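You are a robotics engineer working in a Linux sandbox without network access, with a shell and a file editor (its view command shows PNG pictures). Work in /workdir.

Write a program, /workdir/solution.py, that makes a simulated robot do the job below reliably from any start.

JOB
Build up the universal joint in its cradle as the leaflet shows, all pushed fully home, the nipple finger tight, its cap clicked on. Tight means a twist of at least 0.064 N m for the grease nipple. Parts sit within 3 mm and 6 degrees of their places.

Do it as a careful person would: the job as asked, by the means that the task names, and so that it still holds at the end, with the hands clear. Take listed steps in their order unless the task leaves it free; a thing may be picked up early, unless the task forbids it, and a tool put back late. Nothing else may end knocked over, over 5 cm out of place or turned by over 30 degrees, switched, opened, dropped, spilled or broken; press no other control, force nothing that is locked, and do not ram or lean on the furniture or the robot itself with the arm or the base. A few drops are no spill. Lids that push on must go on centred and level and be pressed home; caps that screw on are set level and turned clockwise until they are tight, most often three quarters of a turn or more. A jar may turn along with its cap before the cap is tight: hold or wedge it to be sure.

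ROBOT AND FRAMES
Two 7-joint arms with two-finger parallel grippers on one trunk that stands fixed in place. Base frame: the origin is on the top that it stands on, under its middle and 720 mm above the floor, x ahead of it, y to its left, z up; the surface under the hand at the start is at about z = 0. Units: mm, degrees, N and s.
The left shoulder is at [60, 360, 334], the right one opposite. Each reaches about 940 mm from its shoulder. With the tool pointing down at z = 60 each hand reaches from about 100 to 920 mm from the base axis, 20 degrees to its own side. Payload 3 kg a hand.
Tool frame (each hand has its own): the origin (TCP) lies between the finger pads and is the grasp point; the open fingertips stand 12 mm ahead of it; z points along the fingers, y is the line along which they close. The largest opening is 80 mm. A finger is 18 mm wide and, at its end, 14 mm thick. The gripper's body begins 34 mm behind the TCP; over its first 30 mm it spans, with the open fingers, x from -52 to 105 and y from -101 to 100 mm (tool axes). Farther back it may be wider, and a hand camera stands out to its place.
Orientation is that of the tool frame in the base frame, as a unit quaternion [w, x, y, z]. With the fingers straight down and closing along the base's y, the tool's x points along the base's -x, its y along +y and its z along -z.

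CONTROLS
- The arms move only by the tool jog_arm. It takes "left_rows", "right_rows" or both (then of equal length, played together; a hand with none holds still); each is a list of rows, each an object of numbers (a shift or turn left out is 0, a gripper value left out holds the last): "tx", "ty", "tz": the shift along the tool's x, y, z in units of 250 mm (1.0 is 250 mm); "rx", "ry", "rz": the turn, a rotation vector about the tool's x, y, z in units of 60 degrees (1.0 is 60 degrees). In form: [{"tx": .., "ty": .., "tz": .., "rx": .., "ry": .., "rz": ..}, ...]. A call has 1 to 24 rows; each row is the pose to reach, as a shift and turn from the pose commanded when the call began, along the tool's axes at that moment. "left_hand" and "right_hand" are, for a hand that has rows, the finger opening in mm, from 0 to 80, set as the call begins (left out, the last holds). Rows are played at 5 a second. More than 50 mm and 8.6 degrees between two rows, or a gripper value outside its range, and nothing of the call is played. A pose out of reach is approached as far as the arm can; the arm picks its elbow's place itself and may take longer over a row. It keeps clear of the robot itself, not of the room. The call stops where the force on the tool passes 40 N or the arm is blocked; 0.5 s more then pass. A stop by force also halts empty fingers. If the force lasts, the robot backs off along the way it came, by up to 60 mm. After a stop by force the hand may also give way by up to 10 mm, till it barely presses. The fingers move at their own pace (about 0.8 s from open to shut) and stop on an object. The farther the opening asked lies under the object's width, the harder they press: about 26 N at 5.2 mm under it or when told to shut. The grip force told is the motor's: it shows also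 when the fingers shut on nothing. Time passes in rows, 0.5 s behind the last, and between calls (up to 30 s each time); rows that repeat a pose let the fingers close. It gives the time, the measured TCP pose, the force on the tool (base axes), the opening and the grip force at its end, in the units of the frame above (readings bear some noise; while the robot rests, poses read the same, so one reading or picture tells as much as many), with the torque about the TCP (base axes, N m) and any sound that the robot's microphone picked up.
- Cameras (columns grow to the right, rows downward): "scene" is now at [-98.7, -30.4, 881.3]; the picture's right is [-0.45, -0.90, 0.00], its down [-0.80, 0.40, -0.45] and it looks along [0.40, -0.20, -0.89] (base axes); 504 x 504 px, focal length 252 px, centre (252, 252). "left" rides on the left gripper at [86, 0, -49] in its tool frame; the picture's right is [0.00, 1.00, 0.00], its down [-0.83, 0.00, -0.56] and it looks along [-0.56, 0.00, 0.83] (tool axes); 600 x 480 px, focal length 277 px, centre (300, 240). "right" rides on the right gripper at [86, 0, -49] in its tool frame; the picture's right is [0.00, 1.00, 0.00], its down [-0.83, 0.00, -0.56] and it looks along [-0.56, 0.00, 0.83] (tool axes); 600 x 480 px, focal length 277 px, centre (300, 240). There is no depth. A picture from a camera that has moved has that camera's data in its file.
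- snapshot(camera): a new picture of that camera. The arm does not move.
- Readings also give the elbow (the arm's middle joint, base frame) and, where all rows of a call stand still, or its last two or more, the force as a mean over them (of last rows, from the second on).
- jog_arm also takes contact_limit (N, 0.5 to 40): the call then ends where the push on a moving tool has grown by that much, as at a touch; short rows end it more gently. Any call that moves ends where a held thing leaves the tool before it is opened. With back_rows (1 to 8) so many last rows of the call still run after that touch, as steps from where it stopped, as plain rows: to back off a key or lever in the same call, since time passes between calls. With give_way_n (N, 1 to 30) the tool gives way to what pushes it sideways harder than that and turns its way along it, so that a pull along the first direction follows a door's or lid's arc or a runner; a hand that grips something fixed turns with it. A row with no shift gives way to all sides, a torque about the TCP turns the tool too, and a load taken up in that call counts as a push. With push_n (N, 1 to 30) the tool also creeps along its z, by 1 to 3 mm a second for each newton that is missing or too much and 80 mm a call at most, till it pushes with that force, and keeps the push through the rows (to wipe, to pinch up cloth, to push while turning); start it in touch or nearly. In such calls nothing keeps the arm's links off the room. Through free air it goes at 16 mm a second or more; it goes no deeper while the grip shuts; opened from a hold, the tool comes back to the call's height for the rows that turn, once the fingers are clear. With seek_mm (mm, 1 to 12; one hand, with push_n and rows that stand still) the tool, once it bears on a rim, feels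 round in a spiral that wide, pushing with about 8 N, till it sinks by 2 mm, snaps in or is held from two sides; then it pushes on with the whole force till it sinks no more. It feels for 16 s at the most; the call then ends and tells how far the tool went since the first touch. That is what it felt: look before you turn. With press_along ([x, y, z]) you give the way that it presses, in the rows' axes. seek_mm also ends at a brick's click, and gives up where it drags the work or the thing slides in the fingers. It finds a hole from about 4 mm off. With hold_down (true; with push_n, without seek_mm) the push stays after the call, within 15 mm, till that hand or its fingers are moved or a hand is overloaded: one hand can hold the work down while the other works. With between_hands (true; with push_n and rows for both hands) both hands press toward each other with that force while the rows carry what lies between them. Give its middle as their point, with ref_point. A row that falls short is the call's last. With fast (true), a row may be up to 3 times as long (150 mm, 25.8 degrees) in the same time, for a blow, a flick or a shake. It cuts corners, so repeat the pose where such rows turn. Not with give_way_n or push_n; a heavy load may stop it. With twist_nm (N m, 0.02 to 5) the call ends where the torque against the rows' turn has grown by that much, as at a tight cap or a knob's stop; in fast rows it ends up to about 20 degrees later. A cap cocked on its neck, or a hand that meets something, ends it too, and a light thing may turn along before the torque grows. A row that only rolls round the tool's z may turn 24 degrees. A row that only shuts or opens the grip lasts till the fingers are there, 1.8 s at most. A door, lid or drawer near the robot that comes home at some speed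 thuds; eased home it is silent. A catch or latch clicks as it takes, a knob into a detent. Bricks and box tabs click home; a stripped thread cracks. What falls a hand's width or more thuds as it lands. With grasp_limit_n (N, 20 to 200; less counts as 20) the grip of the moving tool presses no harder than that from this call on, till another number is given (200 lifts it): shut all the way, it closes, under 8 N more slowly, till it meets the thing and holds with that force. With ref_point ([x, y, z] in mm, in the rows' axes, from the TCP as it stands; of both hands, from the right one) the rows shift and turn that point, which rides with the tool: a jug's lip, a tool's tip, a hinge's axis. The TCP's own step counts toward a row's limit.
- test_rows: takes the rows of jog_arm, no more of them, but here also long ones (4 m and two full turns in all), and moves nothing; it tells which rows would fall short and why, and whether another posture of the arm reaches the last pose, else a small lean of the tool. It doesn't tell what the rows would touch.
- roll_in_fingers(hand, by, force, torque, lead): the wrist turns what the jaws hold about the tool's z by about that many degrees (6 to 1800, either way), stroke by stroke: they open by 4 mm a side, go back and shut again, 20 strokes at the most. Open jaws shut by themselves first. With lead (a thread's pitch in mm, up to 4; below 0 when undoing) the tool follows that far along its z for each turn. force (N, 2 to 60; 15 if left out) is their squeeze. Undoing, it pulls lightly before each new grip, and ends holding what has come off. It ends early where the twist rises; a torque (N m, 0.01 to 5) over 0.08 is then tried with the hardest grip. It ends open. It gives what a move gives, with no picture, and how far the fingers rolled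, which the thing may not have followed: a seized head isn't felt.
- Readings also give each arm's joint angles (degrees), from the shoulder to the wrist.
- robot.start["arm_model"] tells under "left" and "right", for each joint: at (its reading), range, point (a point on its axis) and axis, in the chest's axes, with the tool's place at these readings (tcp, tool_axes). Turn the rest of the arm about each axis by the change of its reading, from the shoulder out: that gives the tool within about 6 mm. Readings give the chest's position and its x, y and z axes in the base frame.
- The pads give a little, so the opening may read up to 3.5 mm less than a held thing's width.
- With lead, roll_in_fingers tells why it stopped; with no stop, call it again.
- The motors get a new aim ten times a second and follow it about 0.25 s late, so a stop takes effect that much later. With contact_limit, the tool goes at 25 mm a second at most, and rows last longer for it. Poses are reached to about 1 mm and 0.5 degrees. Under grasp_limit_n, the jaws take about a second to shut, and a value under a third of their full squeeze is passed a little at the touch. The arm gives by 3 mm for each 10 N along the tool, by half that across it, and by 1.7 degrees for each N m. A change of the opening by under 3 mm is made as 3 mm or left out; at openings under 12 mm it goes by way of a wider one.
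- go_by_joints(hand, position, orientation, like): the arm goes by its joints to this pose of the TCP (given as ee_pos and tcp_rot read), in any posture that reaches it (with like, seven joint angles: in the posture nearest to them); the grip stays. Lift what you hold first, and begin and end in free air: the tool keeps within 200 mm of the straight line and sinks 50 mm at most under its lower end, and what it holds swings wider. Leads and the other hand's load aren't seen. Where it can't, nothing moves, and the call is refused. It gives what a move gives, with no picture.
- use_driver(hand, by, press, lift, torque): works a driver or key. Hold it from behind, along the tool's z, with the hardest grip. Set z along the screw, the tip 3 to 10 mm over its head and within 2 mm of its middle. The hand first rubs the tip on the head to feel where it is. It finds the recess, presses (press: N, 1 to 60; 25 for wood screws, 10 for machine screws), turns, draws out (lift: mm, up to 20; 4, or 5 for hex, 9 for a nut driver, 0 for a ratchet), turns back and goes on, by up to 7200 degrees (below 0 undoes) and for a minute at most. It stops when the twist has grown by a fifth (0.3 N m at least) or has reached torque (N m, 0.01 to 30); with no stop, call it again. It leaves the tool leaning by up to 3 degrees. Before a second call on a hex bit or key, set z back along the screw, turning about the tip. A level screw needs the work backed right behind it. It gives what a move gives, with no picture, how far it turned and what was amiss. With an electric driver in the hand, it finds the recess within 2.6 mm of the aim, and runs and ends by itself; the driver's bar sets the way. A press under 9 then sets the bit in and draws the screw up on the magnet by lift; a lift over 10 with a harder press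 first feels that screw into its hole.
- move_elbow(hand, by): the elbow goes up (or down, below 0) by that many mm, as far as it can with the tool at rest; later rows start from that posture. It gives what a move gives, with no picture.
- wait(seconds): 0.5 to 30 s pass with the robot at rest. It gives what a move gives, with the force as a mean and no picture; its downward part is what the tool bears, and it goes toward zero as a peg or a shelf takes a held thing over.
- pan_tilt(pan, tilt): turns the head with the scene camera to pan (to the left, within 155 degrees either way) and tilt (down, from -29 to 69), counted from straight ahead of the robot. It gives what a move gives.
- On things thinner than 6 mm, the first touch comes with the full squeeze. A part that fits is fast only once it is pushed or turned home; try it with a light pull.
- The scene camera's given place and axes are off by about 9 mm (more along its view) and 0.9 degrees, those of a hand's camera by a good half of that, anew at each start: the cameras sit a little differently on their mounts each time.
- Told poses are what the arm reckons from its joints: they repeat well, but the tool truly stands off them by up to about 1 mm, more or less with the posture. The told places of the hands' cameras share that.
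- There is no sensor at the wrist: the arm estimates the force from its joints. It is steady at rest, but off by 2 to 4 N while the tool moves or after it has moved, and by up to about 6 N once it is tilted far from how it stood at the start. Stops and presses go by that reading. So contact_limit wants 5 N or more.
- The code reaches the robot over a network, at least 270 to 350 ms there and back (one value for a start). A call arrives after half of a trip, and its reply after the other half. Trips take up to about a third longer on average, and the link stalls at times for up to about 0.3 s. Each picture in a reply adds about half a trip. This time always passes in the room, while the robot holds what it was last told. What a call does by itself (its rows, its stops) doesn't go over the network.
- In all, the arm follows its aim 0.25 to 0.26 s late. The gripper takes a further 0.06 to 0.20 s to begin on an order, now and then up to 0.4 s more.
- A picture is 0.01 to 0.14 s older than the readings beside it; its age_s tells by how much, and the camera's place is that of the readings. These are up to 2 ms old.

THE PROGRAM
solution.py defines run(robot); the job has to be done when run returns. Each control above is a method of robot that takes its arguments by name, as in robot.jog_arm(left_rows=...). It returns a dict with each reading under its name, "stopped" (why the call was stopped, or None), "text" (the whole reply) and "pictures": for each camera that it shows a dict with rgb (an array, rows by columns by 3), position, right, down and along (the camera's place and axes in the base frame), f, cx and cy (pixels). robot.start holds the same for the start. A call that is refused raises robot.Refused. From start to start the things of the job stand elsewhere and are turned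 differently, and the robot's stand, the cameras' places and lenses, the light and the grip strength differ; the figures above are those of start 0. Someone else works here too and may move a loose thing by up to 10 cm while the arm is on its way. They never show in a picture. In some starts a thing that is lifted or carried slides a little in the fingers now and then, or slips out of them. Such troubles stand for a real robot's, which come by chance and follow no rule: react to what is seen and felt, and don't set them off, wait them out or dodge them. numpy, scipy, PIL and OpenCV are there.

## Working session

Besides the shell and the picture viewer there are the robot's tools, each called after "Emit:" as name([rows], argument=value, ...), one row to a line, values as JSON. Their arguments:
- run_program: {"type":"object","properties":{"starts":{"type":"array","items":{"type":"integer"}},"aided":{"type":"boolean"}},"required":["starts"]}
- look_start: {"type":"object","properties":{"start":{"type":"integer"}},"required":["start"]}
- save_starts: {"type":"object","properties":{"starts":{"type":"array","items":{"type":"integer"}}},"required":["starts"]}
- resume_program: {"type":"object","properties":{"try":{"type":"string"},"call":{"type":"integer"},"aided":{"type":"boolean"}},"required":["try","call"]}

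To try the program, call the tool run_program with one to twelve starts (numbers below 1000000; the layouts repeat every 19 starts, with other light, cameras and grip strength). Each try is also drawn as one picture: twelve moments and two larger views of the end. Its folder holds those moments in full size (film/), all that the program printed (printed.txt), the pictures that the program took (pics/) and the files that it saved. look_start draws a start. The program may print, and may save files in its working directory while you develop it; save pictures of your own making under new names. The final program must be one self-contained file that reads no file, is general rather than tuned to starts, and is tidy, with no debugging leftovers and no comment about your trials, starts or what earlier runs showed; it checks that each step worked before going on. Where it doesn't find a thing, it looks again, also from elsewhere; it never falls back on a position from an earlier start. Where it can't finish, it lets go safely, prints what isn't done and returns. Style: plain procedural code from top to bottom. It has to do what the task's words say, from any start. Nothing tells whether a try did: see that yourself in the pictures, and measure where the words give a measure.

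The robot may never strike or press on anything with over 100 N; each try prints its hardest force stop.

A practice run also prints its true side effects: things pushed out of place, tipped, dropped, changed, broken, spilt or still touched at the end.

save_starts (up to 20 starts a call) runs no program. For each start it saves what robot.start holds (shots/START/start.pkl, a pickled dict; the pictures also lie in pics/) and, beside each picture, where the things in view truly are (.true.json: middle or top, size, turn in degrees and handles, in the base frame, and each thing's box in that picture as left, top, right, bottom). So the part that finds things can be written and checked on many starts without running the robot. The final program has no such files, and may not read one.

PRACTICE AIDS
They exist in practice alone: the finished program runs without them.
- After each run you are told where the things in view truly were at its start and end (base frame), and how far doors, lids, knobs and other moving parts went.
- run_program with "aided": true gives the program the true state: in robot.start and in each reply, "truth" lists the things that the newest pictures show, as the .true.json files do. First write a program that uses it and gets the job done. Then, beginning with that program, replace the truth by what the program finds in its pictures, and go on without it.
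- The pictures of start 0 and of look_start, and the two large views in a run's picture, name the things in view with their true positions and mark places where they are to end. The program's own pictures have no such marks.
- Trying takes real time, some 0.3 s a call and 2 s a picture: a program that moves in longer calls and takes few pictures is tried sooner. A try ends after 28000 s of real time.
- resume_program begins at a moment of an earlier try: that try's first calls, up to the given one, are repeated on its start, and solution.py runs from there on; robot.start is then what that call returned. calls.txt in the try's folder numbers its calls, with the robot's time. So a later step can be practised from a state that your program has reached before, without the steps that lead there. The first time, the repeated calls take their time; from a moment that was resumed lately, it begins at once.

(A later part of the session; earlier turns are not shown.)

```bash
cd /workdir; cat src/50_vision* src/55_models* src/60_finding*
```

```text
# ---------------------------------------------------------------- seeing
# Things are modelled as tubes (centre, axis, half length, outer radius, inner radius), a tube of no length
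# being a rim. They are found by laying the rims and the sides of the tubes on the edges in a picture.

NOMINAL_MOUNT = (np.array([86.0, 0.0, -49.3]), about(Y, -34.2) @ about(Z, 90))

# Edges of a finger in the tool frame, y counted from the face of its pad.
FINGER_EDGES = np.array([[(8.6, 9.5, -4), (8.6, 9.5, 9)], [(8.6, 2, 10), (8.6, 12, 10)],
                         [(8.6, 1.5, -5), (8.6, 8, -5)], [(-8.6, 1.5, -5), (-8.6, 7, -5)]])
FINGER_HULLS = ([(x, y, z) for x in (-9, 9) for y in (0, 14.5) for z in (-5, 10.5)],
                [(x, y, z) for x in (-10.5, 10.5) for y, z in ((9, -5), (15, -5), (28, -20), (8, -34), (28, -34))])


def told_camera(picture):
    axes = np.array([picture["right"], picture["down"], picture["along"]], float).T
    return np.array(picture["position"], float), Rotation.from_matrix(axes).as_matrix()


def view_of(camera, picture):
    view = {"camera": camera, "tool": told_camera(picture), "focal": picture["f"],
            "middle": np.array([picture["cx"], picture["cy"]]) - 0.5,
            "image": cv2.GaussianBlur(np.asarray(picture["rgb"], np.float32), (0, 0), 0.6)}
    if camera in HANDS:
        view["tool"] = shifted(compose(view["tool"], inverse(NOMINAL_MOUNT)), -STATE["told offset"][camera])
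        view["opening"] = float(reading(camera, "opening"))
    return view


def take_view(robot, camera):
    view = view_of(camera, robot.snapshot(camera=camera)["pictures"][camera])
    keep(view)  # DEV
    return view


def camera_of(view):
    return compose(view["tool"], STATE["mount"][view["camera"]])


def project(view, points):
    local = place(inverse(camera_of(view)), points)
    return local[..., :2] / np.maximum(local[..., 2:], 1.0) * view["focal"] + view["middle"]


def sample(image, pixels):
    """Values of an image at an array of pixels; black outside it."""
    flat = np.clip(pixels.reshape(-1, 2), -9, 9999).astype(np.float32)
    grid = np.resize(flat, (len(flat) // 1000 + 1, 1000, 2))
    values = cv2.remap(image, grid, None, cv2.INTER_LINEAR).reshape(-1, image.shape[2])
    return values[:len(flat)].reshape(pixels.shape[:-1] + image.shape[2:])


def in_sight(view, pixels):
    """Which pixels lie in the picture and clear of the fingers."""
    if "clear" not in view:
        clear = np.zeros(view["image"].shape[:2], np.uint8)
        clear[3:-3, 3:-3] = 1
        for side, hull in itertools.product((-1, 1), FINGER_HULLS):
            corners = place(view["tool"], (np.array(hull) + Y * view["opening"] / 2) * [1, side, 1])
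            cv2.fillConvexPoly(clear, cv2.convexHull(project(view, corners).round().astype(np.int32)), 0)
        view["clear"] = cv2.erode(clear, np.ones((3, 3), np.uint8)).astype(np.float32)[..., None]
    return sample(view["clear"], pixels)[..., 0] > 0.9


def hidden(points, eye, tubes):
    """Which points cannot be seen from the eye for these tubes."""
    centre, axis, half, outer, inner = (np.array(column, float) for column in zip(*tubes))
    start, ray = points[:, None] - centre, (eye - points)[:, None]
    along, rate = (start * axis).sum(-1), (ray * axis).sum(-1) + 1e-9
    ends = (np.multiply.outer([-1, 1], np.maximum(half - 0.1, 0))[:, None] - along) / rate
    first, last = np.maximum(ends.min(axis=0), 0), np.minimum(ends.max(axis=0), 1)
    start, ray = start - along[..., None] * axis, ray - rate[..., None] * axis
    nearest = np.clip(-(start * ray).sum(-1) / ((ray * ray).sum(-1) + 1e-9), first, last)
    radii = [length(start + ray * t[..., None]) for t in (nearest, first, last)]
    return ((first < last) & (radii[0] < outer - 0.1) & (np.maximum(radii[1], radii[2]) > inner + 0.1)).any(axis=1)


def outline(view, tubes, cover=()):
    """Points and directions of what can be seen of the rims and of the sides of the tubes."""
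    eye = camera_of(view)[0]
    points, tangents = [np.zeros((0, 3))], [np.zeros((0, 3))]
    for centre, axis, half, radius, _ in tubes:
        sideways = eye - centre - axis * ((eye - centre) @ axis) + 1e-6
        near, side = unit(sideways), unit(np.cross(axis, sideways))
        spacing = max(length(eye - centre) / 90, 0.8)
        if half == 0:
            angles = np.linspace(0, 2 * np.pi, 2 * int(np.pi * radius / spacing) + 8, endpoint=False)
            radial = np.outer(np.cos(angles), near) + np.outer(np.sin(angles), side)
            points.append(centre + radius * radial)
            tangents.append(np.cross(axis, radial))
        elif length(sideways) > radius:
            cosine = radius / length(sideways)
            run = np.outer(np.linspace(0.8 - half, half - 0.8, int(2 * half / spacing) + 2), axis)
            for sine in (-np.sqrt(1 - cosine ** 2), np.sqrt(1 - cosine ** 2)):
                points.append(centre + run + radius * (cosine * near + sine * side))
                tangents.append(np.tile(axis, (len(run), 1)))
    points, tangents = np.vstack(points), np.vstack(tangents)
    seen = in_sight(view, project(view, points)) & ~hidden(points, eye, list(tubes) + list(cover))
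    return points[seen], tangents[seen]


def normals_of(view, points, tangents):
    return unit(project(view, points + 0.1 * tangents) - project(view, points))[..., ::-1] * [1, -1]


def find_edges(view, points, tangents, reach):
    """For each point, the best edge across its line within reach: its pixel, its normal and a weight."""
    pixels, normals = project(view, points), normals_of(view, points, tangents)
    across = np.arange(-reach - 1, reach + 1.01, 0.5)
    comb = pixels[:, None] + across[:, None] * normals[:, None]
    profile = sum(sample(view["image"], comb + k * normals[:, None, ::-1] * [1, -1]) for k in (-1.5, 0, 1.5)) / 3
    slope = length(profile[:, 2:] - profile[:, :-2])
    before, at, after = slope[:, :-2], slope[:, 1:-1], slope[:, 2:]
    score = np.where((at > before) & (at >= after), np.sqrt(at) * np.exp(-(across[2:-2] / reach) ** 2), 0)
    best = np.arange(len(points)), score.argmax(axis=1)
    offset = across[2:-2][best[1]] + 0.25 * (before - after)[best] / np.minimum((before - 2 * at + after)[best], -1e-6)
    weight = np.where(score[best] > 0, np.clip(at[best] / 15, 0, 1), 0)
    return pixels + np.clip(offset, -reach, reach)[:, None] * normals, normals, weight


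def misfit(view, points, edges):
    return ((project(view, points) - edges[0]) * edges[1]).sum(axis=1) * edges[2]


def support(view, tubes, cover=()):
    """The share of the visible outline that lies on edges; 0 if hardly any of it is visible."""
    points, tangents = outline(view, tubes, cover)
    if len(points) < 8:
        return 0.0
    pixels, _, weight = find_edges(view, points, tangents, 2.5)
    return float(np.mean((length(pixels - project(view, points)) < 1.2) * np.clip(weight * 2.5 - 0.5, 0, 1)))


def edge_scores(view, points, tangents, blur):
    """For many sets of points, how strongly edges run through them in the directions of the tangents."""
    if blur not in view:
        gx, gy = (cv2.Sobel(view["image"], cv2.CV_32F, *order) / 8 for order in ((1, 0), (0, 1)))
        xx, yy, xy = (gx * gx).sum(-1), (gy * gy).sum(-1), (gx * gy).sum(-1)
        field = np.dstack([xx - yy, 2 * xy]) / (xx + yy + 30)[..., None]
        view[blur] = cv2.GaussianBlur(field, (0, 0), blur)
    normals = normals_of(view, points, tangents)
    doubled = np.stack([normals[..., 0] ** 2 - normals[..., 1] ** 2, 2 * normals[..., 0] * normals[..., 1]], axis=-1)
    return (sample(view[blur], project(view, points)) * doubled).sum(axis=-1).mean(axis=-1)


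def grid(spans, step):
    """All offsets within these spans."""
    return np.array(list(itertools.product(*(np.arange(-(span // step), span // step + 1) * step for span in spans))))


def search_pose(view, tubes, poses, shifts, cover=(), blur=1.0, reluctance=0.0):
    """Tries each pose of a model at all shifts; gives the one whose outline lies best on the picture."""
    best, best_score = poses[0], -1.0
    for pose in poses:
        points, tangents = outline(view, moved(tubes, pose), cover)
        if len(points) >= 8:
            thin = len(points) // 200 + 1
            scores = edge_scores(view, points[::thin] + shifts[:, None], tangents[::thin], blur)
            scores -= reluctance * (length(shifts) + length(turn_vector(pose[1] @ poses[0][1].T)) / 4)
            if scores.max() > best_score:
                best, best_score = shifted(pose, shifts[scores.argmax()]), scores.max()
    return best


def nudged(pose, change):
    return compose(pose, (change[:3], turn(change[3:])))


def fit_pose(views, tubes, pose, spread, cover=(), reaches=(4, 2.5, 1.5), prior=None):
    """Refines the pose of a model. Spread tells how far it may shift and turn from the prior, in its own axes."""
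    prior = prior or pose
    shift, axes = compose(inverse(prior), pose)
    change = np.r_[shift, turn_vector(axes)]
    for reach in reaches:
        pose = nudged(prior, change)
        found = []
        for view in views:
            points, tangents = outline(view, moved(tubes, pose), cover)
            if len(points):
                found.append((view, place(inverse(pose), points), find_edges(view, points, tangents, reach)))

        def residuals(trial):
            errors = np.concatenate([[0]] + [misfit(view, place(nudged(prior, trial), local), edges)
                                             for view, local, edges in found])
            return np.r_[softened(errors, reach / 4), trial / spread]

        change = least_squares(residuals, change, max_nfev=6).x
    return nudged(prior, change)


def softened(errors, scale):
    """Residuals in which far edges count for little."""
    return np.sign(errors) * scale * np.sqrt(np.log1p((errors / scale) ** 2))


def finger_outline(view):
    ends = FINGER_EDGES + Y * view["opening"] / 2
    points = np.vstack([np.linspace(a, b, 10) * [1, side, 1] for side in (-1, 1) for a, b in ends])
    tangents = np.vstack([np.tile(unit(b - a), (10, 1)) for side in (-1, 1) for a, b in ends])
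    return place(view["tool"], points), tangents @ view["tool"][1].T


# ---------------------------------------------------------------- what things look like

def rims(*pairs):
    return [(Z * z, Z, 0, radius, 0) for z, radius in pairs]


def tube(low, high, outer, inner=0):
    return [(Z * (low + high) / 2, Z, (high - low) / 2, outer, inner)]


def ring(half, outer, inner):
    return tube(-half, half, outer, inner) + rims(*itertools.product((-half, half), (outer, inner)))


JOURNAL_TUBES = tube(9.5, 30.5, 15) + tube(30.5, 61.5, 11) + rims((30.5, 15), (30.5, 11), (61.5, 11), (64, 9.2))
CROSS_TUBES = (rims((CROSS_TOP, 18), (CROSS_TOP, 6.6))
               + [piece for axis in JOURNALS for piece in moved(JOURNAL_TUBES, (np.zeros(3), upright(axis)))])
CROSS_BODY = tube(-15, 15, 19) + tube(-12, 12, 21) + tube(-7, 7, 23.5) + [(*pin, 0) for pin in PINS]
CRADLE_TUBES = rims((BOARD_TOP + 6, 42))
PART_TUBES = {"dust ring": ring(2.5, 18, 11.3),
              "seal": ring(3, 17.5, 11.3),
              "cup": tube(-12.7, 12.7, 19) + rims((-13.5, 18.2), (-13.5, 14.3), (-12.7, 19), (9, 19), (13.5, 18.2)),
              "nipple": (tube(-12.5, -5, 5.8) + tube(-5, 2.5, 7.3) + tube(3, 12.5, 2.4)
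                         + rims((-13, 5.8), (3, 7.15), (3, 4.2), (9.9, 3.4), (13, 2.4))),
              "cap": tube(-7, 4.8, 7) + tube(4.8, 7, 5.6) + rims((-7, 7.1), (4.8, 7.1), (7, 5.6))}
RINGS = ("dust ring", "seal")

# Weights of red, green and blue that bring out a colour.
TINTS = {"red": (1.0, -1.5, 0.0), "blue": (-1.0, 0.0, 1.0), "yellow": (0.0, 1.0, -1.0)}


def tint(view, colour, points):
    """How much of a colour the picture shows at these points."""
    if colour not in view:
        view[colour] = (view["image"] @ np.float32(TINTS[colour]) / (view["image"].sum(axis=-1) + 30))[..., None]
    return sample(view[colour], project(view, points))[..., 0]


def circle(radius, count):
    return about(Z, np.arange(count) * 360 / count) @ (X * radius)


def tubes_of(parts):
    return [piece for part in parts for piece in moved(PART_TUBES[part["kind"]], pose_of(part))]


def cross_model():
    """The cross and the parts that are home on it, in its own frame."""
    fitted = [part for part in parts_on("cross") if part["home"]]
    return CROSS_TUBES + moved(tubes_of(fitted), inverse(STATE["cross"]))


def cross_cover():
    """What else may hide the edges of the cross."""
    loose = [part for part in parts_on("cross", *HANDS) if not part["home"]]
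    return moved(CROSS_BODY, STATE["cross"]) + tubes_of(loose)


# ---------------------------------------------------------------- finding the kit

def spot_kit(view):
    """A rough pose of the kit, from the blue foot of its cradle and its row of red seals; None if they do not show."""
    spots = grid((500, 800, 0), 6) + [550, 0, BOARD_THICKNESS - BOARD_TOP]
    foot = spots[:, None] + Z * (BOARD_TOP + 6)
    blue = tint(view, "blue", foot + circle(28, 8)).mean(axis=1) - tint(view, "blue", foot + circle(58, 8)).mean(axis=1)
    best = np.argsort(-blue)[:300]
    turns = about(Z, np.arange(0, 360, 1.5))
    seals = np.array(HOLDERS["seal"]) + Z * 7
    row = np.vstack([seals, (seals[1:] + seals[:-1]) / 2])
    red = tint(view, "red", spots[best, None, None] + row @ turns.transpose(0, 2, 1))
    stripes = np.sort(red[..., :4])[..., 1:].mean(axis=-1) - red[..., 4:].mean(axis=-1)
    score = stripes + np.minimum(blue[best, None], 0.12) * 2
    spot, yaw = np.unravel_index(score.argmax(), score.shape)
    print('spot_kit', spots[best[spot]], yaw * 1.5, blue[best[spot]], stripes[spot, yaw])  # DEV
    if blue[best[spot]] > 0.05 and stripes[spot, yaw] > 0.12:
        return spots[best[spot]], turns[yaw]
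    return None


def look_from_above(robot, hands, targets, openings=None):
    """Pictures of (point, distance) targets, all taken with the tool turned the same, handy way."""
    options = []
    for hand, yaw, pitch, lean in itertools.product(hands, range(0, 360, 30), (10, 34, 52), (-25, 0, 25)):
        axes = about(Z, yaw) @ DOWN @ about(X, lean) @ about(Y, pitch)
        eye, sight = compose((np.zeros(3), axes), STATE["mount"][hand])
        stroke = [(point - sight @ [0, -0.08 * distance, distance] - eye, axes) for point, distance in targets]
        merit = merit_of(hand, stroke, 80)
        if merit is not None:
            detour = length(turn_vector(axes @ tool_pose(hand)[1].T)) + length(stroke[0][0] - tool_pose(hand)[0]) / 4
            options.append((merit - angle_between(sight[:, 2], -Z) / 120 - detour / 900, hand, stroke * 2))
    hand, stroke = begin_best(robot, best_first(options))
    views = []
    for k in range(len(targets) if hand else 0):
        move(robot, hand, stroke[k])
        set_fingers(robot, hand, openings[k] if openings else 80)
        views.append(take_view(robot, hand))
    return views


def fit_mount(views, cross_views, reaches):
    """Corrects where a camera sits on its hand, from its pictures of the fingers and of the cross."""
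    hand, cross = views[0]["camera"], STATE["cross"]
    shift, axes = compose(inverse(NOMINAL_MOUNT), STATE["mount"][hand])
    change = np.r_[shift, turn_vector(axes), np.zeros(6)]
    spread = np.array([6, 6, 6, 0.4, 0.4, 0.4, 9, 9, 5, 0.1, 0.1, 5])

    def adopt(trial):
        STATE["mount"][hand], STATE["cross"] = nudged(NOMINAL_MOUNT, trial[:6]), nudged(cross, trial[6:])

    for reach in reaches:
        fingers = [(view, finger_outline(view)[0], find_edges(view, *finger_outline(view), reach)) for view in views]
        crosses = []
        for view in cross_views:
            view.pop("clear", None)
            points, tangents = outline(view, moved(CROSS_TUBES, STATE["cross"]), cross_cover())
            crosses.append((view, place(inverse(STATE["cross"]), points), find_edges(view, points, tangents, reach)))

        def residuals(trial):
            adopt(trial)
            errors = [misfit(view, points, edges) for view, points, edges in fingers]
            errors += [misfit(view, place(STATE["cross"], local), edges) for view, local, edges in crosses]
            return np.r_[softened(np.concatenate(errors), reach / 4), trial / spread]

        change = least_squares(residuals, change, max_nfev=8).x
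        adopt(change)
    print('   mount', hand, change.round(2))  # DEV


def search_cross(view, span):
    """Looks for the cross up to this far from where it was thought to be."""
    turned = [spun(STATE["cross"], yaw) for yaw in (0, -3, 3, -6, 6, -9, 9, -12, 12)]
    STATE["cross"] = search_pose(view, cross_model() + CRADLE_TUBES, turned, grid((span, span, 0), 3), blur=2.0)


def calibrate(robot, hand):
    """Measures the camera's place on the hand, and the pose of the cross. Tells whether that worked."""
    centre = STATE["cross"][0]
    targets = [(centre, 270), (centre + Y * 55, 220), (centre + X * 45, 200), (centre - Y * 20, 185)]
    views = look_from_above(robot, [hand], targets, (80, 55, 20, 70))
    if not views:
        return False
    STATE["mount"][hand] = NOMINAL_MOUNT
    shifts, scores = grid((15, 15, 15), 1.5), 0
    for view in views:
        points, tangents = finger_outline(view)
        scores = scores + edge_scores(view, points - (shifts @ view["tool"][1].T)[:, None], tangents, 1.5)
    STATE["mount"][hand] = shifted(NOMINAL_MOUNT, shifts[scores.argmax()])
    fit_mount(views, [], (5, 3))
    search_cross(views[0], 60)
    fit_mount(views, views, (6, 4, 2.5, 1.5))
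    STATE["kit"], STATE["level"] = STATE["cross"], STATE["cross"][0][2]
    supports = [support(view, moved(CROSS_TUBES, STATE["cross"]), cross_cover()) for view in views]
    print('   calibrated', hand, STATE["cross"][0].round(2), turn_vector(STATE["cross"][1]).round(2), np.round(supports, 2))  # DEV
    return min(supports) > 0.4


def find_kit(robot):
    """Finds the kit with the head's camera and measures it with those of both hands."""
    for pan in (None, 0, -35, 35, -15):
        if pan is None:
            view = view_of("scene", robot.start["pictures"]["scene"])
        else:
            STATE["readings"] = robot.pan_tilt(pan=pan, tilt=60)
            view = take_view(robot, "scene")
        STATE["kit"] = STATE["cross"] = spot_kit(view)
        if STATE["kit"] is not None and all(calibrate(robot, hand) for hand in HANDS):
            return True
    return False
```

```bash
cd /workdir; cat src/65_* src/70_* src/80_* src/90_* src/dev_helpers.py
```

```text
# ---------------------------------------------------------------- measuring close up

def measure_cross(view):
    """Corrects the pose of the cross, and of the kit with it. Tells whether the cross was seen."""
    tubes, cover, before = cross_model(), cross_cover(), STATE["cross"]
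    level = np.r_[before[0][:2], STATE["level"]], about(Z, turn_vector(before[1])[2])
    pose = search_pose(view, tubes, [level], grid((5, 5, 0), 1), cover)
    pose = fit_pose([view], tubes, pose, np.array([3, 3, 0.4, 0.1, 0.1, 2]), cover)
    share = support(view, moved(tubes, pose), cover)
    print(f'   cross v{view.get("n")}', pose[0].round(2), turn_vector(pose[1]).round(2), round(share, 2))  # DEV
    shown(view, moved(tubes, pose), cover)  # DEV
    if share > 0.4:
        STATE["kit"], STATE["cross"] = shifted(STATE["kit"], pose[0] - before[0]), pose
    return share > 0.4


def measure_resting(view, part):
    """Corrects the pose of a part that waits to be picked up. Tells whether it was seen."""
    tubes, before = PART_TUBES[part["kind"]], pose_of(part)
    cover = tubes_of(others(parts_on("kit"), [part])) + holder_tubes()
    pose = search_pose(view, tubes, [before], grid((4, 4, 0), 0.8), cover, reluctance=0.01)
    model = moved(tubes, (np.zeros(3), pose[1]))
    centre, axes = fit_pose([view], model, (pose[0], np.eye(3)), np.array([2, 2, 0.3, 1, 1, 2]), cover, (2.5, 1.5))
    pose = centre, axes @ pose[1]
    share = support(view, moved(tubes, pose), cover)
    print(f'   resting v{view.get("n")}', part["kind"], pose[0].round(2), (pose[0] - before[0]).round(2), pose[1][:, 2].round(2), round(share, 2))  # DEV
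    shown(view, moved(tubes, pose), cover)  # DEV
    if share > 0.4:
        note_pose(part, "kit", pose)
    return share > 0.4


def holder_tubes():
    stands = [(np.array(centre) - Z * 12, Z, 7, 14, 0) for centre in HOLDERS["nipple"]]
    return moved(stands, STATE["kit"])


def measure_held(view, part, cover=()):
    """Corrects the pose of a part in the fingers. Tells whether it was seen."""
    centre, axes = part["pose"]
    is_ring = part["kind"] in RINGS
    # A ring is seen edge-on, and only the ends of that view tell where it hangs.
    model = moved(PART_TUBES[part["kind"]][:1 if is_ring else None], (np.zeros(3), axes))
    expected = compose(view["tool"], (centre, np.eye(3)))
    tilts = (0,) if is_ring else (0, -5, 5, -10, 10, -15, 15, -20, 20)
    tilted = [(expected[0], expected[1] @ about(Y, tilt)) for tilt in tilts]
    pose = search_pose(view, model, tilted, grid((8, 0, 8), 0.7) @ view["tool"][1].T, cover, reluctance=0.02)
    slid = length(pose[0] - expected[0]) > 2.5 or length(turn_vector(pose[1] @ expected[1].T)) > 6
    spread = np.array([1.5, 0.2, 1.5 if slid else 0.5, 0.5, 3 if slid else 1, 0.5])
    pose = fit_pose([view], model, pose, spread, cover, (2.5, 1.5), pose if slid else expected)
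    share = support(view, moved(model, pose), cover)
    print(f'   held v{view.get("n")}', part["kind"], compose(inverse(expected), pose)[0].round(2), turn_vector(expected[1].T @ pose[1]).round(1), 'SLID' if slid else '', round(share, 2))  # DEV
    shown(view, moved(model, pose), cover)  # DEV
    if share > 0.35:
        part["pose"] = compose(inverse(view["tool"]), (pose[0], pose[1] @ axes))
    return share > 0.35


def seat(axis, distance):
    """The pose of a part that sits this far out along an axis of the cross."""
    return compose(STATE["cross"], (axis * distance, upright(axis)))


def measure_seated(view, part, axis, low, high):
    """How far out on its seat a part sits, between these bounds; None if it is not seen there."""
    tubes = PART_TUBES[part["kind"]]
    cover = moved(cross_model() + CROSS_BODY, STATE["cross"])
    middle = seat(axis, (low + high) / 2)
    pose = search_pose(view, tubes, [middle], grid((0, 0, (high - low) / 2), 0.5) @ middle[1].T, cover)
    pose = fit_pose([view], tubes, pose, np.array([0.1, 0.1, 2, 1, 1, 0.1]), cover, (2.5, 1.5))
    share = support(view, moved(tubes, pose), cover)
    distance = place(inverse(STATE["cross"]), pose[0]) @ axis
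    print(f'   seated v{view.get("n")}', part["kind"], round(distance, 2), 'tilt', round(angle_between(pose[1][:, 2], middle[1][:, 2]), 1), round(share, 2))  # DEV
    shown(view, moved(tubes, pose), cover)  # DEV
    return distance if share > 0.35 else None


# ---------------------------------------------------------------- ways to hold and to push a part
# A grip is a tool pose in the frame of the part.

SIDE_ON = np.column_stack([Z, Y, -X])
OPENING = {"dust ring": 18.0, "seal": 18.0, "cup": 50.0, "nipple": 28.0, "cap": 28.0}
RELEASE = {"dust ring": 12.0, "seal": 12.0, "cup": 48.0, "nipple": 26.0, "cap": 26.0}
PUSH_OPENING = {"dust ring": 25.0, "seal": 25.0, "cup": 25.0, "cap": 0.0}

# How far from the middle of the cross a part is still clear of its seat, and how far in the hand takes it.
CLEAR = {"dust ring": 71.0, "seal": 71.0, "cup": 82.0, "nipple": 34.0, "cap": 47.0}
TAKEN_TO = {"dust ring": 56.0, "seal": 57.5, "cup": 53.5, "nipple": 25.5, "cap": 28.0}


def both_ways(grips):
    return [spun(grip, angle) for grip in grips for angle in (0, 180)]


def from_the_end(tip_height, tilts):
    """Grips from the outer end of a part, with the lowest corner of the fingertips at a height along it."""
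    heights = tip_height + FINGERTIP * np.cos(np.radians(tilts)) + PAD_HALF_WIDTH * np.sin(np.radians(tilts))
    return both_ways((Z * height, about(Y, tilt - 90) @ SIDE_ON) for tilt, height in zip(tilts, heights))


def grips_for(kind):
    """Rings are pinched by their wall, cups across their sides, nipple and cap from above."""
    if kind in RINGS:
        return both_ways([spun((X * (11.7 + FINGERTIP), SIDE_ON), 90)])
    if kind == "cup":
        return both_ways(backed((np.zeros(3), about(Y, tilt) @ SIDE_ON), 4) for tilt in range(-40, 41, 10))
    return from_the_end(-3.5 if kind == "nipple" else -5.0, [0, 15, 30, 45])


def pushes_for(kind):
    """Tool poses that touch a part's outer face: astride the journal, or with the fingertips on the cap."""
    if kind == "cap":
        return from_the_end(HALF[kind], [0, 15, 30])
    return both_ways([(X * 3.5 + Z * (HALF[kind] + PAD_HALF_WIDTH), SIDE_ON)])


def from_above(pose, grip, step):
    """The angles by which a grip may be turned round a part so that the hand still comes from above."""
    return [angle for angle in range(0, 360, step) if compose(spun(pose, angle), grip)[1][2, 2] < -0.55]


def pick_strokes(part, grip):
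    pose = pose_of(part)
    step = {"nipple": 60, "cap": 30}.get(part["kind"], 15)
    grasps = [compose(spun(pose, angle), grip) for angle in from_above(pose, grip, step)]
    return [[backed(grasp, 60), grasp, shifted(grasp, Z * 45)] for grasp in grasps]


def seat_strokes(axis, grip, outer, inner):
    """Strokes that come down beside a seat and then go in along it."""
    strokes = []
    for angle in from_above(seat(axis, 0), grip, 30 if axis[2] else 15):
        start, end = (compose(spun(seat(axis, distance), angle), grip) for distance in (outer, inner))
        strokes.append([backed(start, 40), start, end, backed(end, 45)])
    return strokes


def place_options(hand, kind, axis, grip, without):
    without = list(without) + [part for part in parts_on("cross") if axis[2] and part["kind"] == "nipple"]
    return ranked(hand, seat_strokes(axis, grip, CLEAR[kind], max(TAKEN_TO[kind], HOME[kind])), RELEASE[kind], without)


def pick_options(hand, part, grip, without):
    return ranked(hand, pick_strokes(part, grip), OPENING[part["kind"]], without)


def merits(kind, options_of):
    """For each hand and grip, the merit of the best stroke; -1 if there is none."""
    return np.array([[max([option[0] for option in options_of(hand, grip)], default=-1.0) for grip in grips_for(kind)]
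                     for hand in HANDS])


def joint_merits(picking, placing):
    return np.where((picking > -1) & (placing > -1), np.minimum(picking, placing) + (picking + placing) / 5, -2.0)


def share_out(parts):
    """Which journal gets which of these parts, taken in this order, so that the hardest carry is the easiest."""
    kind = parts[0]["kind"]
    picking = [merits(kind, lambda hand, grip: pick_options(hand, part, grip, parts[:k + 1]))
               for k, part in enumerate(parts)]
    placing = [merits(kind, lambda hand, grip: place_options(hand, kind, axis, grip, parts)) for axis in JOURNALS]
    table = np.array([[joint_merits(pick, put).max() for put in placing] for pick in picking])
    print('   share', kind, '\n', table.round(2))  # DEV
    orders = itertools.permutations(range(len(JOURNALS)))
    return JOURNALS[list(max(orders, key=lambda order: sorted(table[range(len(parts)), order].round(2))))]


# ---------------------------------------------------------------- the steps

def distance_out(pose, axis):
    return place(inverse(STATE["cross"]), pose[0]) @ axis


def press(robot, hand, pose, limit, step=1.2):
    """Moves slowly toward a pose until the force has grown by a limit. Tells whether the pose was reached."""
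    return move(robot, hand, pose, step, contact_limit=limit)


def withdraw(robot, hand, by=45):
    move(robot, hand, backed(aimed_pose(hand), by), 12)


def pick_up(robot, part, axis):
    """Takes a resting part in a grip that suits its seat."""
    kind = part["kind"]
    table = joint_merits(merits(kind, lambda hand, grip: pick_options(hand, part, grip, [part])),
                         merits(kind, lambda hand, grip: place_options(hand, kind, axis, grip, [part])))
    for index in np.argsort(-table, axis=None)[:4]:
        side, number = np.unravel_index(index, table.shape)
        if table[side, number] > -2:
            grip = grips_for(kind)[number]
            print('  plan', kind, HANDS[side], number, table[side, number].round(2))  # DEV
            hand, stroke = begin_best(robot, pick_options(HANDS[side], part, grip, [part])[:2])
            if hand:
                return grasp(robot, hand, part, stroke)
    return False


def grasp(robot, hand, part, stroke):
    """From the first pose of a pick stroke: looks, goes down, grips and lifts. Tells whether the part came along."""
    kind = part["kind"]
    grip = compose(inverse(pose_of(part)), stroke[1])
    move(robot, hand, stroke[0], opening=OPENING[kind])
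    set_fingers(robot, hand, OPENING[kind])
    if not measure_resting(take_view(robot, hand), part):
        part["on"] = None
        return False
    goal = compose(pose_of(part), grip)
    if not (settle(robot, hand, backed(goal, 24)) and press(robot, hand, goal, 8, 4) and settle(robot, hand, goal)):
        withdraw(robot, hand)
        return False
    if abs(set_fingers(robot, hand, 0) - WIDTH[kind] + 1) > 2.5:
        set_fingers(robot, hand, OPENING[kind])
        withdraw(robot, hand)
        return False
    note_pose(part, hand, pose_of(part))
    part["pose"] = part["pose"][0] * [1, 0, 1], part["pose"][1]
    move(robot, hand, shifted(aimed_pose(hand), Z * 45), 9)
    return part["on"] == hand


def seating_pose(hand, part, axis, distance):
    """The tool pose, turned as little as can be, that puts the held part on the line of its seat."""
    centre, axes = seat(axis, distance)
    tool = aimed_pose(hand)[1]
    tool = swing(tool @ part["pose"][1][:, 2], axes[:, 2]) @ tool
    return centre - tool @ part["pose"][0], tool


def put_on(robot, part, axis):
    """Takes a held part to its seat, slides or presses it on and lets go. Tells whether it is there."""
    hand, kind = part["on"], part["kind"]
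    grip = inverse(compose(part["pose"], (np.zeros(3), np.eye(3))))
    _, stroke = begin_best(robot, place_options(hand, kind, axis, grip, [part]))
    if stroke is None or not move(robot, hand, stroke[0]):
        return False
    view = take_view(robot, hand)
    if not (measure_held(view, part) and measure_cross(view)):
        return False
    for _ in range(3):
        ready = seating_pose(hand, part, axis, CLEAR[kind])
        if not (move(robot, hand, seating_pose(hand, part, axis, CLEAR[kind] + 3), 10) and settle(robot, hand, ready)):
            return False
        view = take_view(robot, hand)
        measure_cross(view)
        measure_held(view, part, moved(cross_model() + CROSS_BODY, STATE["cross"]))
        settle(robot, hand, seating_pose(hand, part, axis, CLEAR[kind] - 1))
        STATE["heard"] = ""
        press(robot, hand, seating_pose(hand, part, axis, TAKEN_TO[kind]), 16 if kind == "cap" else 6)
        if part["on"] != hand:
            return False
        distance = distance_out(pose_of(part), axis)
        print('   taken to', distance.round(2), STATE["heard"])  # DEV
        if distance < ENGAGED[kind]:
            break
    else:
        withdraw(robot, hand)
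        return False
    note_pose(part, "cross", seat(axis, distance))
    set_fingers(robot, hand, RELEASE[kind])
    withdraw(robot, hand)
    return check_seat(take_view(robot, hand), part, axis)


ENGAGED = {"dust ring": 58.0, "seal": 58.7, "cup": 68.0, "nipple": 29.0, "cap": 39.0}


def check_seat(view, part, axis):
    """Measures how far out a part sits, and notes whether it is home. Tells whether it was seen."""
    measure_cross(view)
    expected = distance_out(pose_of(part), axis)
    distance = measure_seated(view, part, axis, max(expected - 4, HOME[part["kind"]] - 1.5), expected + 4)
    if distance is None:
        part["on"] = None
        return False
    note_pose(part, "cross", seat(axis, distance))
    part["home"] = distance < HOME[part["kind"]] + 1.2 and part["kind"] != "nipple"
    return True


def push_home(robot, part, axis):
    """Pushes a part that hangs on its seat as far as it goes."""
    kind = part["kind"]
    outer = max(distance_out(pose_of(part), axis) + 6, JOURNAL_END - 4 if kind in RINGS else 0)
    strokes = [stroke for push in pushes_for(kind) for stroke in seat_strokes(axis, push, outer, HOME[kind])]
    options = best_first(option for hand in HANDS for option in ranked(hand, strokes, PUSH_OPENING[kind], [part]))
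    hand, stroke = begin_best(robot, options)
    if hand is None:
        return False
    push = compose(inverse(seat(axis, outer)), stroke[1])
    move(robot, hand, stroke[0], opening=PUSH_OPENING[kind])
    measure_cross(take_view(robot, hand))
    start, near, end = (compose(seat(axis, distance), push) for distance in (outer, HOME[kind] + 2, HOME[kind] - 2.5))
    if press(robot, hand, start, 8, 6) and settle(robot, hand, start):
        press(robot, hand, near, 9, 3)
        press(robot, hand, end, 16 if kind == "cap" else 7, 0.7)
        distance = distance_out(compose(tool_pose(hand), inverse(push)), axis)
        print('   pushed to', distance.round(2), reading(hand, "wrist_force"))  # DEV
        note_pose(part, "cross", seat(axis, distance))
        move(robot, hand, compose(seat(axis, distance + 4), push))
    withdraw(robot, hand)
    return check_seat(take_view(robot, hand), part, axis)


def screw_in(robot, part):
    """Turns the nipple, which stands in its hole, until it is finger tight."""
    grip = grips_for("nipple")[0]
    distance = distance_out(pose_of(part), Z)
    strokes = seat_strokes(Z, grip, distance + 5, distance)
    hand, stroke = begin_best(robot, best_first(option for hand in HANDS for option in ranked(hand, strokes, 28, [part])))
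    if hand is None:
        return False
    grip = compose(inverse(seat(Z, distance)), stroke[2])
    move(robot, hand, stroke[0], opening=28)
    if not check_seat(take_view(robot, hand), part, Z):
        return False
    goal = compose(pose_of(part), grip)
    if not (settle(robot, hand, backed(goal, 18)) and press(robot, hand, goal, 8, 4) and settle(robot, hand, goal)):
        withdraw(robot, hand)
        return False
    take_view(robot, hand)  # DEV
    tight = False
    for _ in range(4):
        reply = robot.roll_in_fingers(hand=hand, by=720, force=15, torque=0.08, lead=1.5)
        note_reply(hand, reply)
        debug('roll', hand, reply)  # DEV
        tight = "torque asked" in str(reply["stopped"])
        if reply["stopped"]:
            break
    note_pose(part, "cross", seat(Z, distance_out(compose(tool_pose(hand), inverse(grip)), Z)))
    withdraw(robot, hand)
    if check_seat(take_view(robot, hand), part, Z):
        part["home"] = tight and distance_out(pose_of(part), Z) < HOME["nipple"] + 1.5
    return part["home"]


def search_part(robot, part):
    return False


def install(robot, part, axis):
    """Brings a part home on its seat from wherever it is. Tells whether that worked."""
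    for _ in range(10):
        print('STEP', part["kind"], axis, part["on"], STATE["readings"]["t"], 'calls', CALLS[0])  # DEV
        if part["on"] is None:
            if not search_part(robot, part):
                return False
        elif part["on"] == "kit":
            pick_up(robot, part, axis)
        elif part["on"] in HANDS:
            put_on(robot, part, axis)
        elif part["kind"] == "nipple":
            screw_in(robot, part)
        else:
            push_home(robot, part, axis)
        if part["home"]:
            return True
    return False


def take_stock(start):
    STATE.update(readings=start, aim={}, heard="", parts=list_parts())
    STATE["mount"] = {"scene": (np.zeros(3), np.eye(3)), "left": NOMINAL_MOUNT, "right": NOMINAL_MOUNT}
    STATE["shoulder"], STATE["told offset"] = {}, {}
    for hand in HANDS:
        STATE["shoulder"][hand] = np.add(start["chest position"], start["arm_model"][hand]["point"][0])
        told_tool = compose(told_camera(start["pictures"][hand]), inverse(NOMINAL_MOUNT))
        STATE["told offset"][hand] = told_tool[0] - reading(hand, "ee_pos")


def build_joint(robot):
    """Does the steps of the leaflet in their order. Gives what could not be done, or None."""
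    if not find_kit(robot):
        return "the kit was not found, so nothing is fitted"
    for kind in HOME:
        parts = [part for part in STATE["parts"] if part["kind"] == kind]
        for part, axis in zip(parts, share_out(parts) if len(parts) > 1 else [Z]):
            if not install(robot, part, axis):
                return f"a {kind} could not be fitted, and the steps after it are left undone"
    return None


def run(robot):
    robot = Counted(robot)  # DEV
    take_stock(robot.start)
    undone = build_joint(robot)
    for hand in HANDS:
        park(robot, hand)
    print(f"Not finished: {undone}." if undone else "The universal joint is built up.")
import pickle, time  # DEV
STD=('stopped','text','t','chest position','chest axes','head pan, tilt','truth','pictures','taken','stops so far')  # DEV
VERBOSE=[1]  # DEV
def debug(tag,hand,r,joints=None):  # DEV
    ex={k:v for k,v in r.items() if k not in STD and not k.startswith('left_') and not k.startswith('right_') and 'joints allow' not in k}  # DEV
    if VERBOSE[0] or ex or r['stopped']:  # DEV
        print('  ',tag,hand,r['t'],r[hand+'_ee_pos'],'F',r[hand+'_wrist_force'],'op',r[hand+'_opening'],r[hand+'_grip_force'],'J',[round(v) for v in r[hand+'_joint angles']],'' if joints is None else (np.array(r[hand+'_joint angles'])-joints).round().astype(int).tolist(),ex or '',(r['stopped'] or '')[:70])  # DEV
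def snap(robot,h,name):  # DEV
    r=robot.snapshot(camera=h)  # DEV
    pickle.dump((r['pictures'][h],{k:v for k,v in STATE['readings'].items() if k!='pictures'},r.get('truth')),open(name+'.pkl','wb'))  # DEV
    return r  # DEV
def near(r,p,d=30):  # DEV
    return [(t['name'],t['centre'],t['yaw'],t['tilt']) for t in r.get('truth') or [] if np.linalg.norm(np.array(t['centre'])-p)<d]  # DEV
KEPT=[0]  # DEV
def keep(view):  # DEV
    KEPT[0]+=1; view['n']=KEPT[0]  # DEV
    v={k:x for k,x in view.items()}; v['image']=np.clip(view['image']+.5,0,255).astype(np.uint8)  # DEV
    st={k:x for k,x in STATE.items() if k!='readings'}; st['readings']={k:x for k,x in STATE['readings'].items() if k not in ('pictures','truth')}  # DEV
    pickle.dump((v,st),open(f'v{KEPT[0]:03d}.pkl','wb'))  # DEV
def shown(view,tubes,cover=()):  # DEV
    P=outline(view,tubes,cover)[0]  # DEV
    if 'n' in view and len(P):  # DEV
        with open('marks.pkl','ab') as f: pickle.dump((view['n'],project(view,P)),f)  # DEV
CALLS=[0]  # DEV
class Counted:  # DEV
    def __init__(s,r): s.r=r; s.start=r.start; s.Refused=r.Refused  # DEV
    def __getattr__(s,n):  # DEV
        def f(**k):  # DEV
            CALLS[0]+=1; return getattr(s.r,n)(**k)  # DEV
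        return f  # DEV
```

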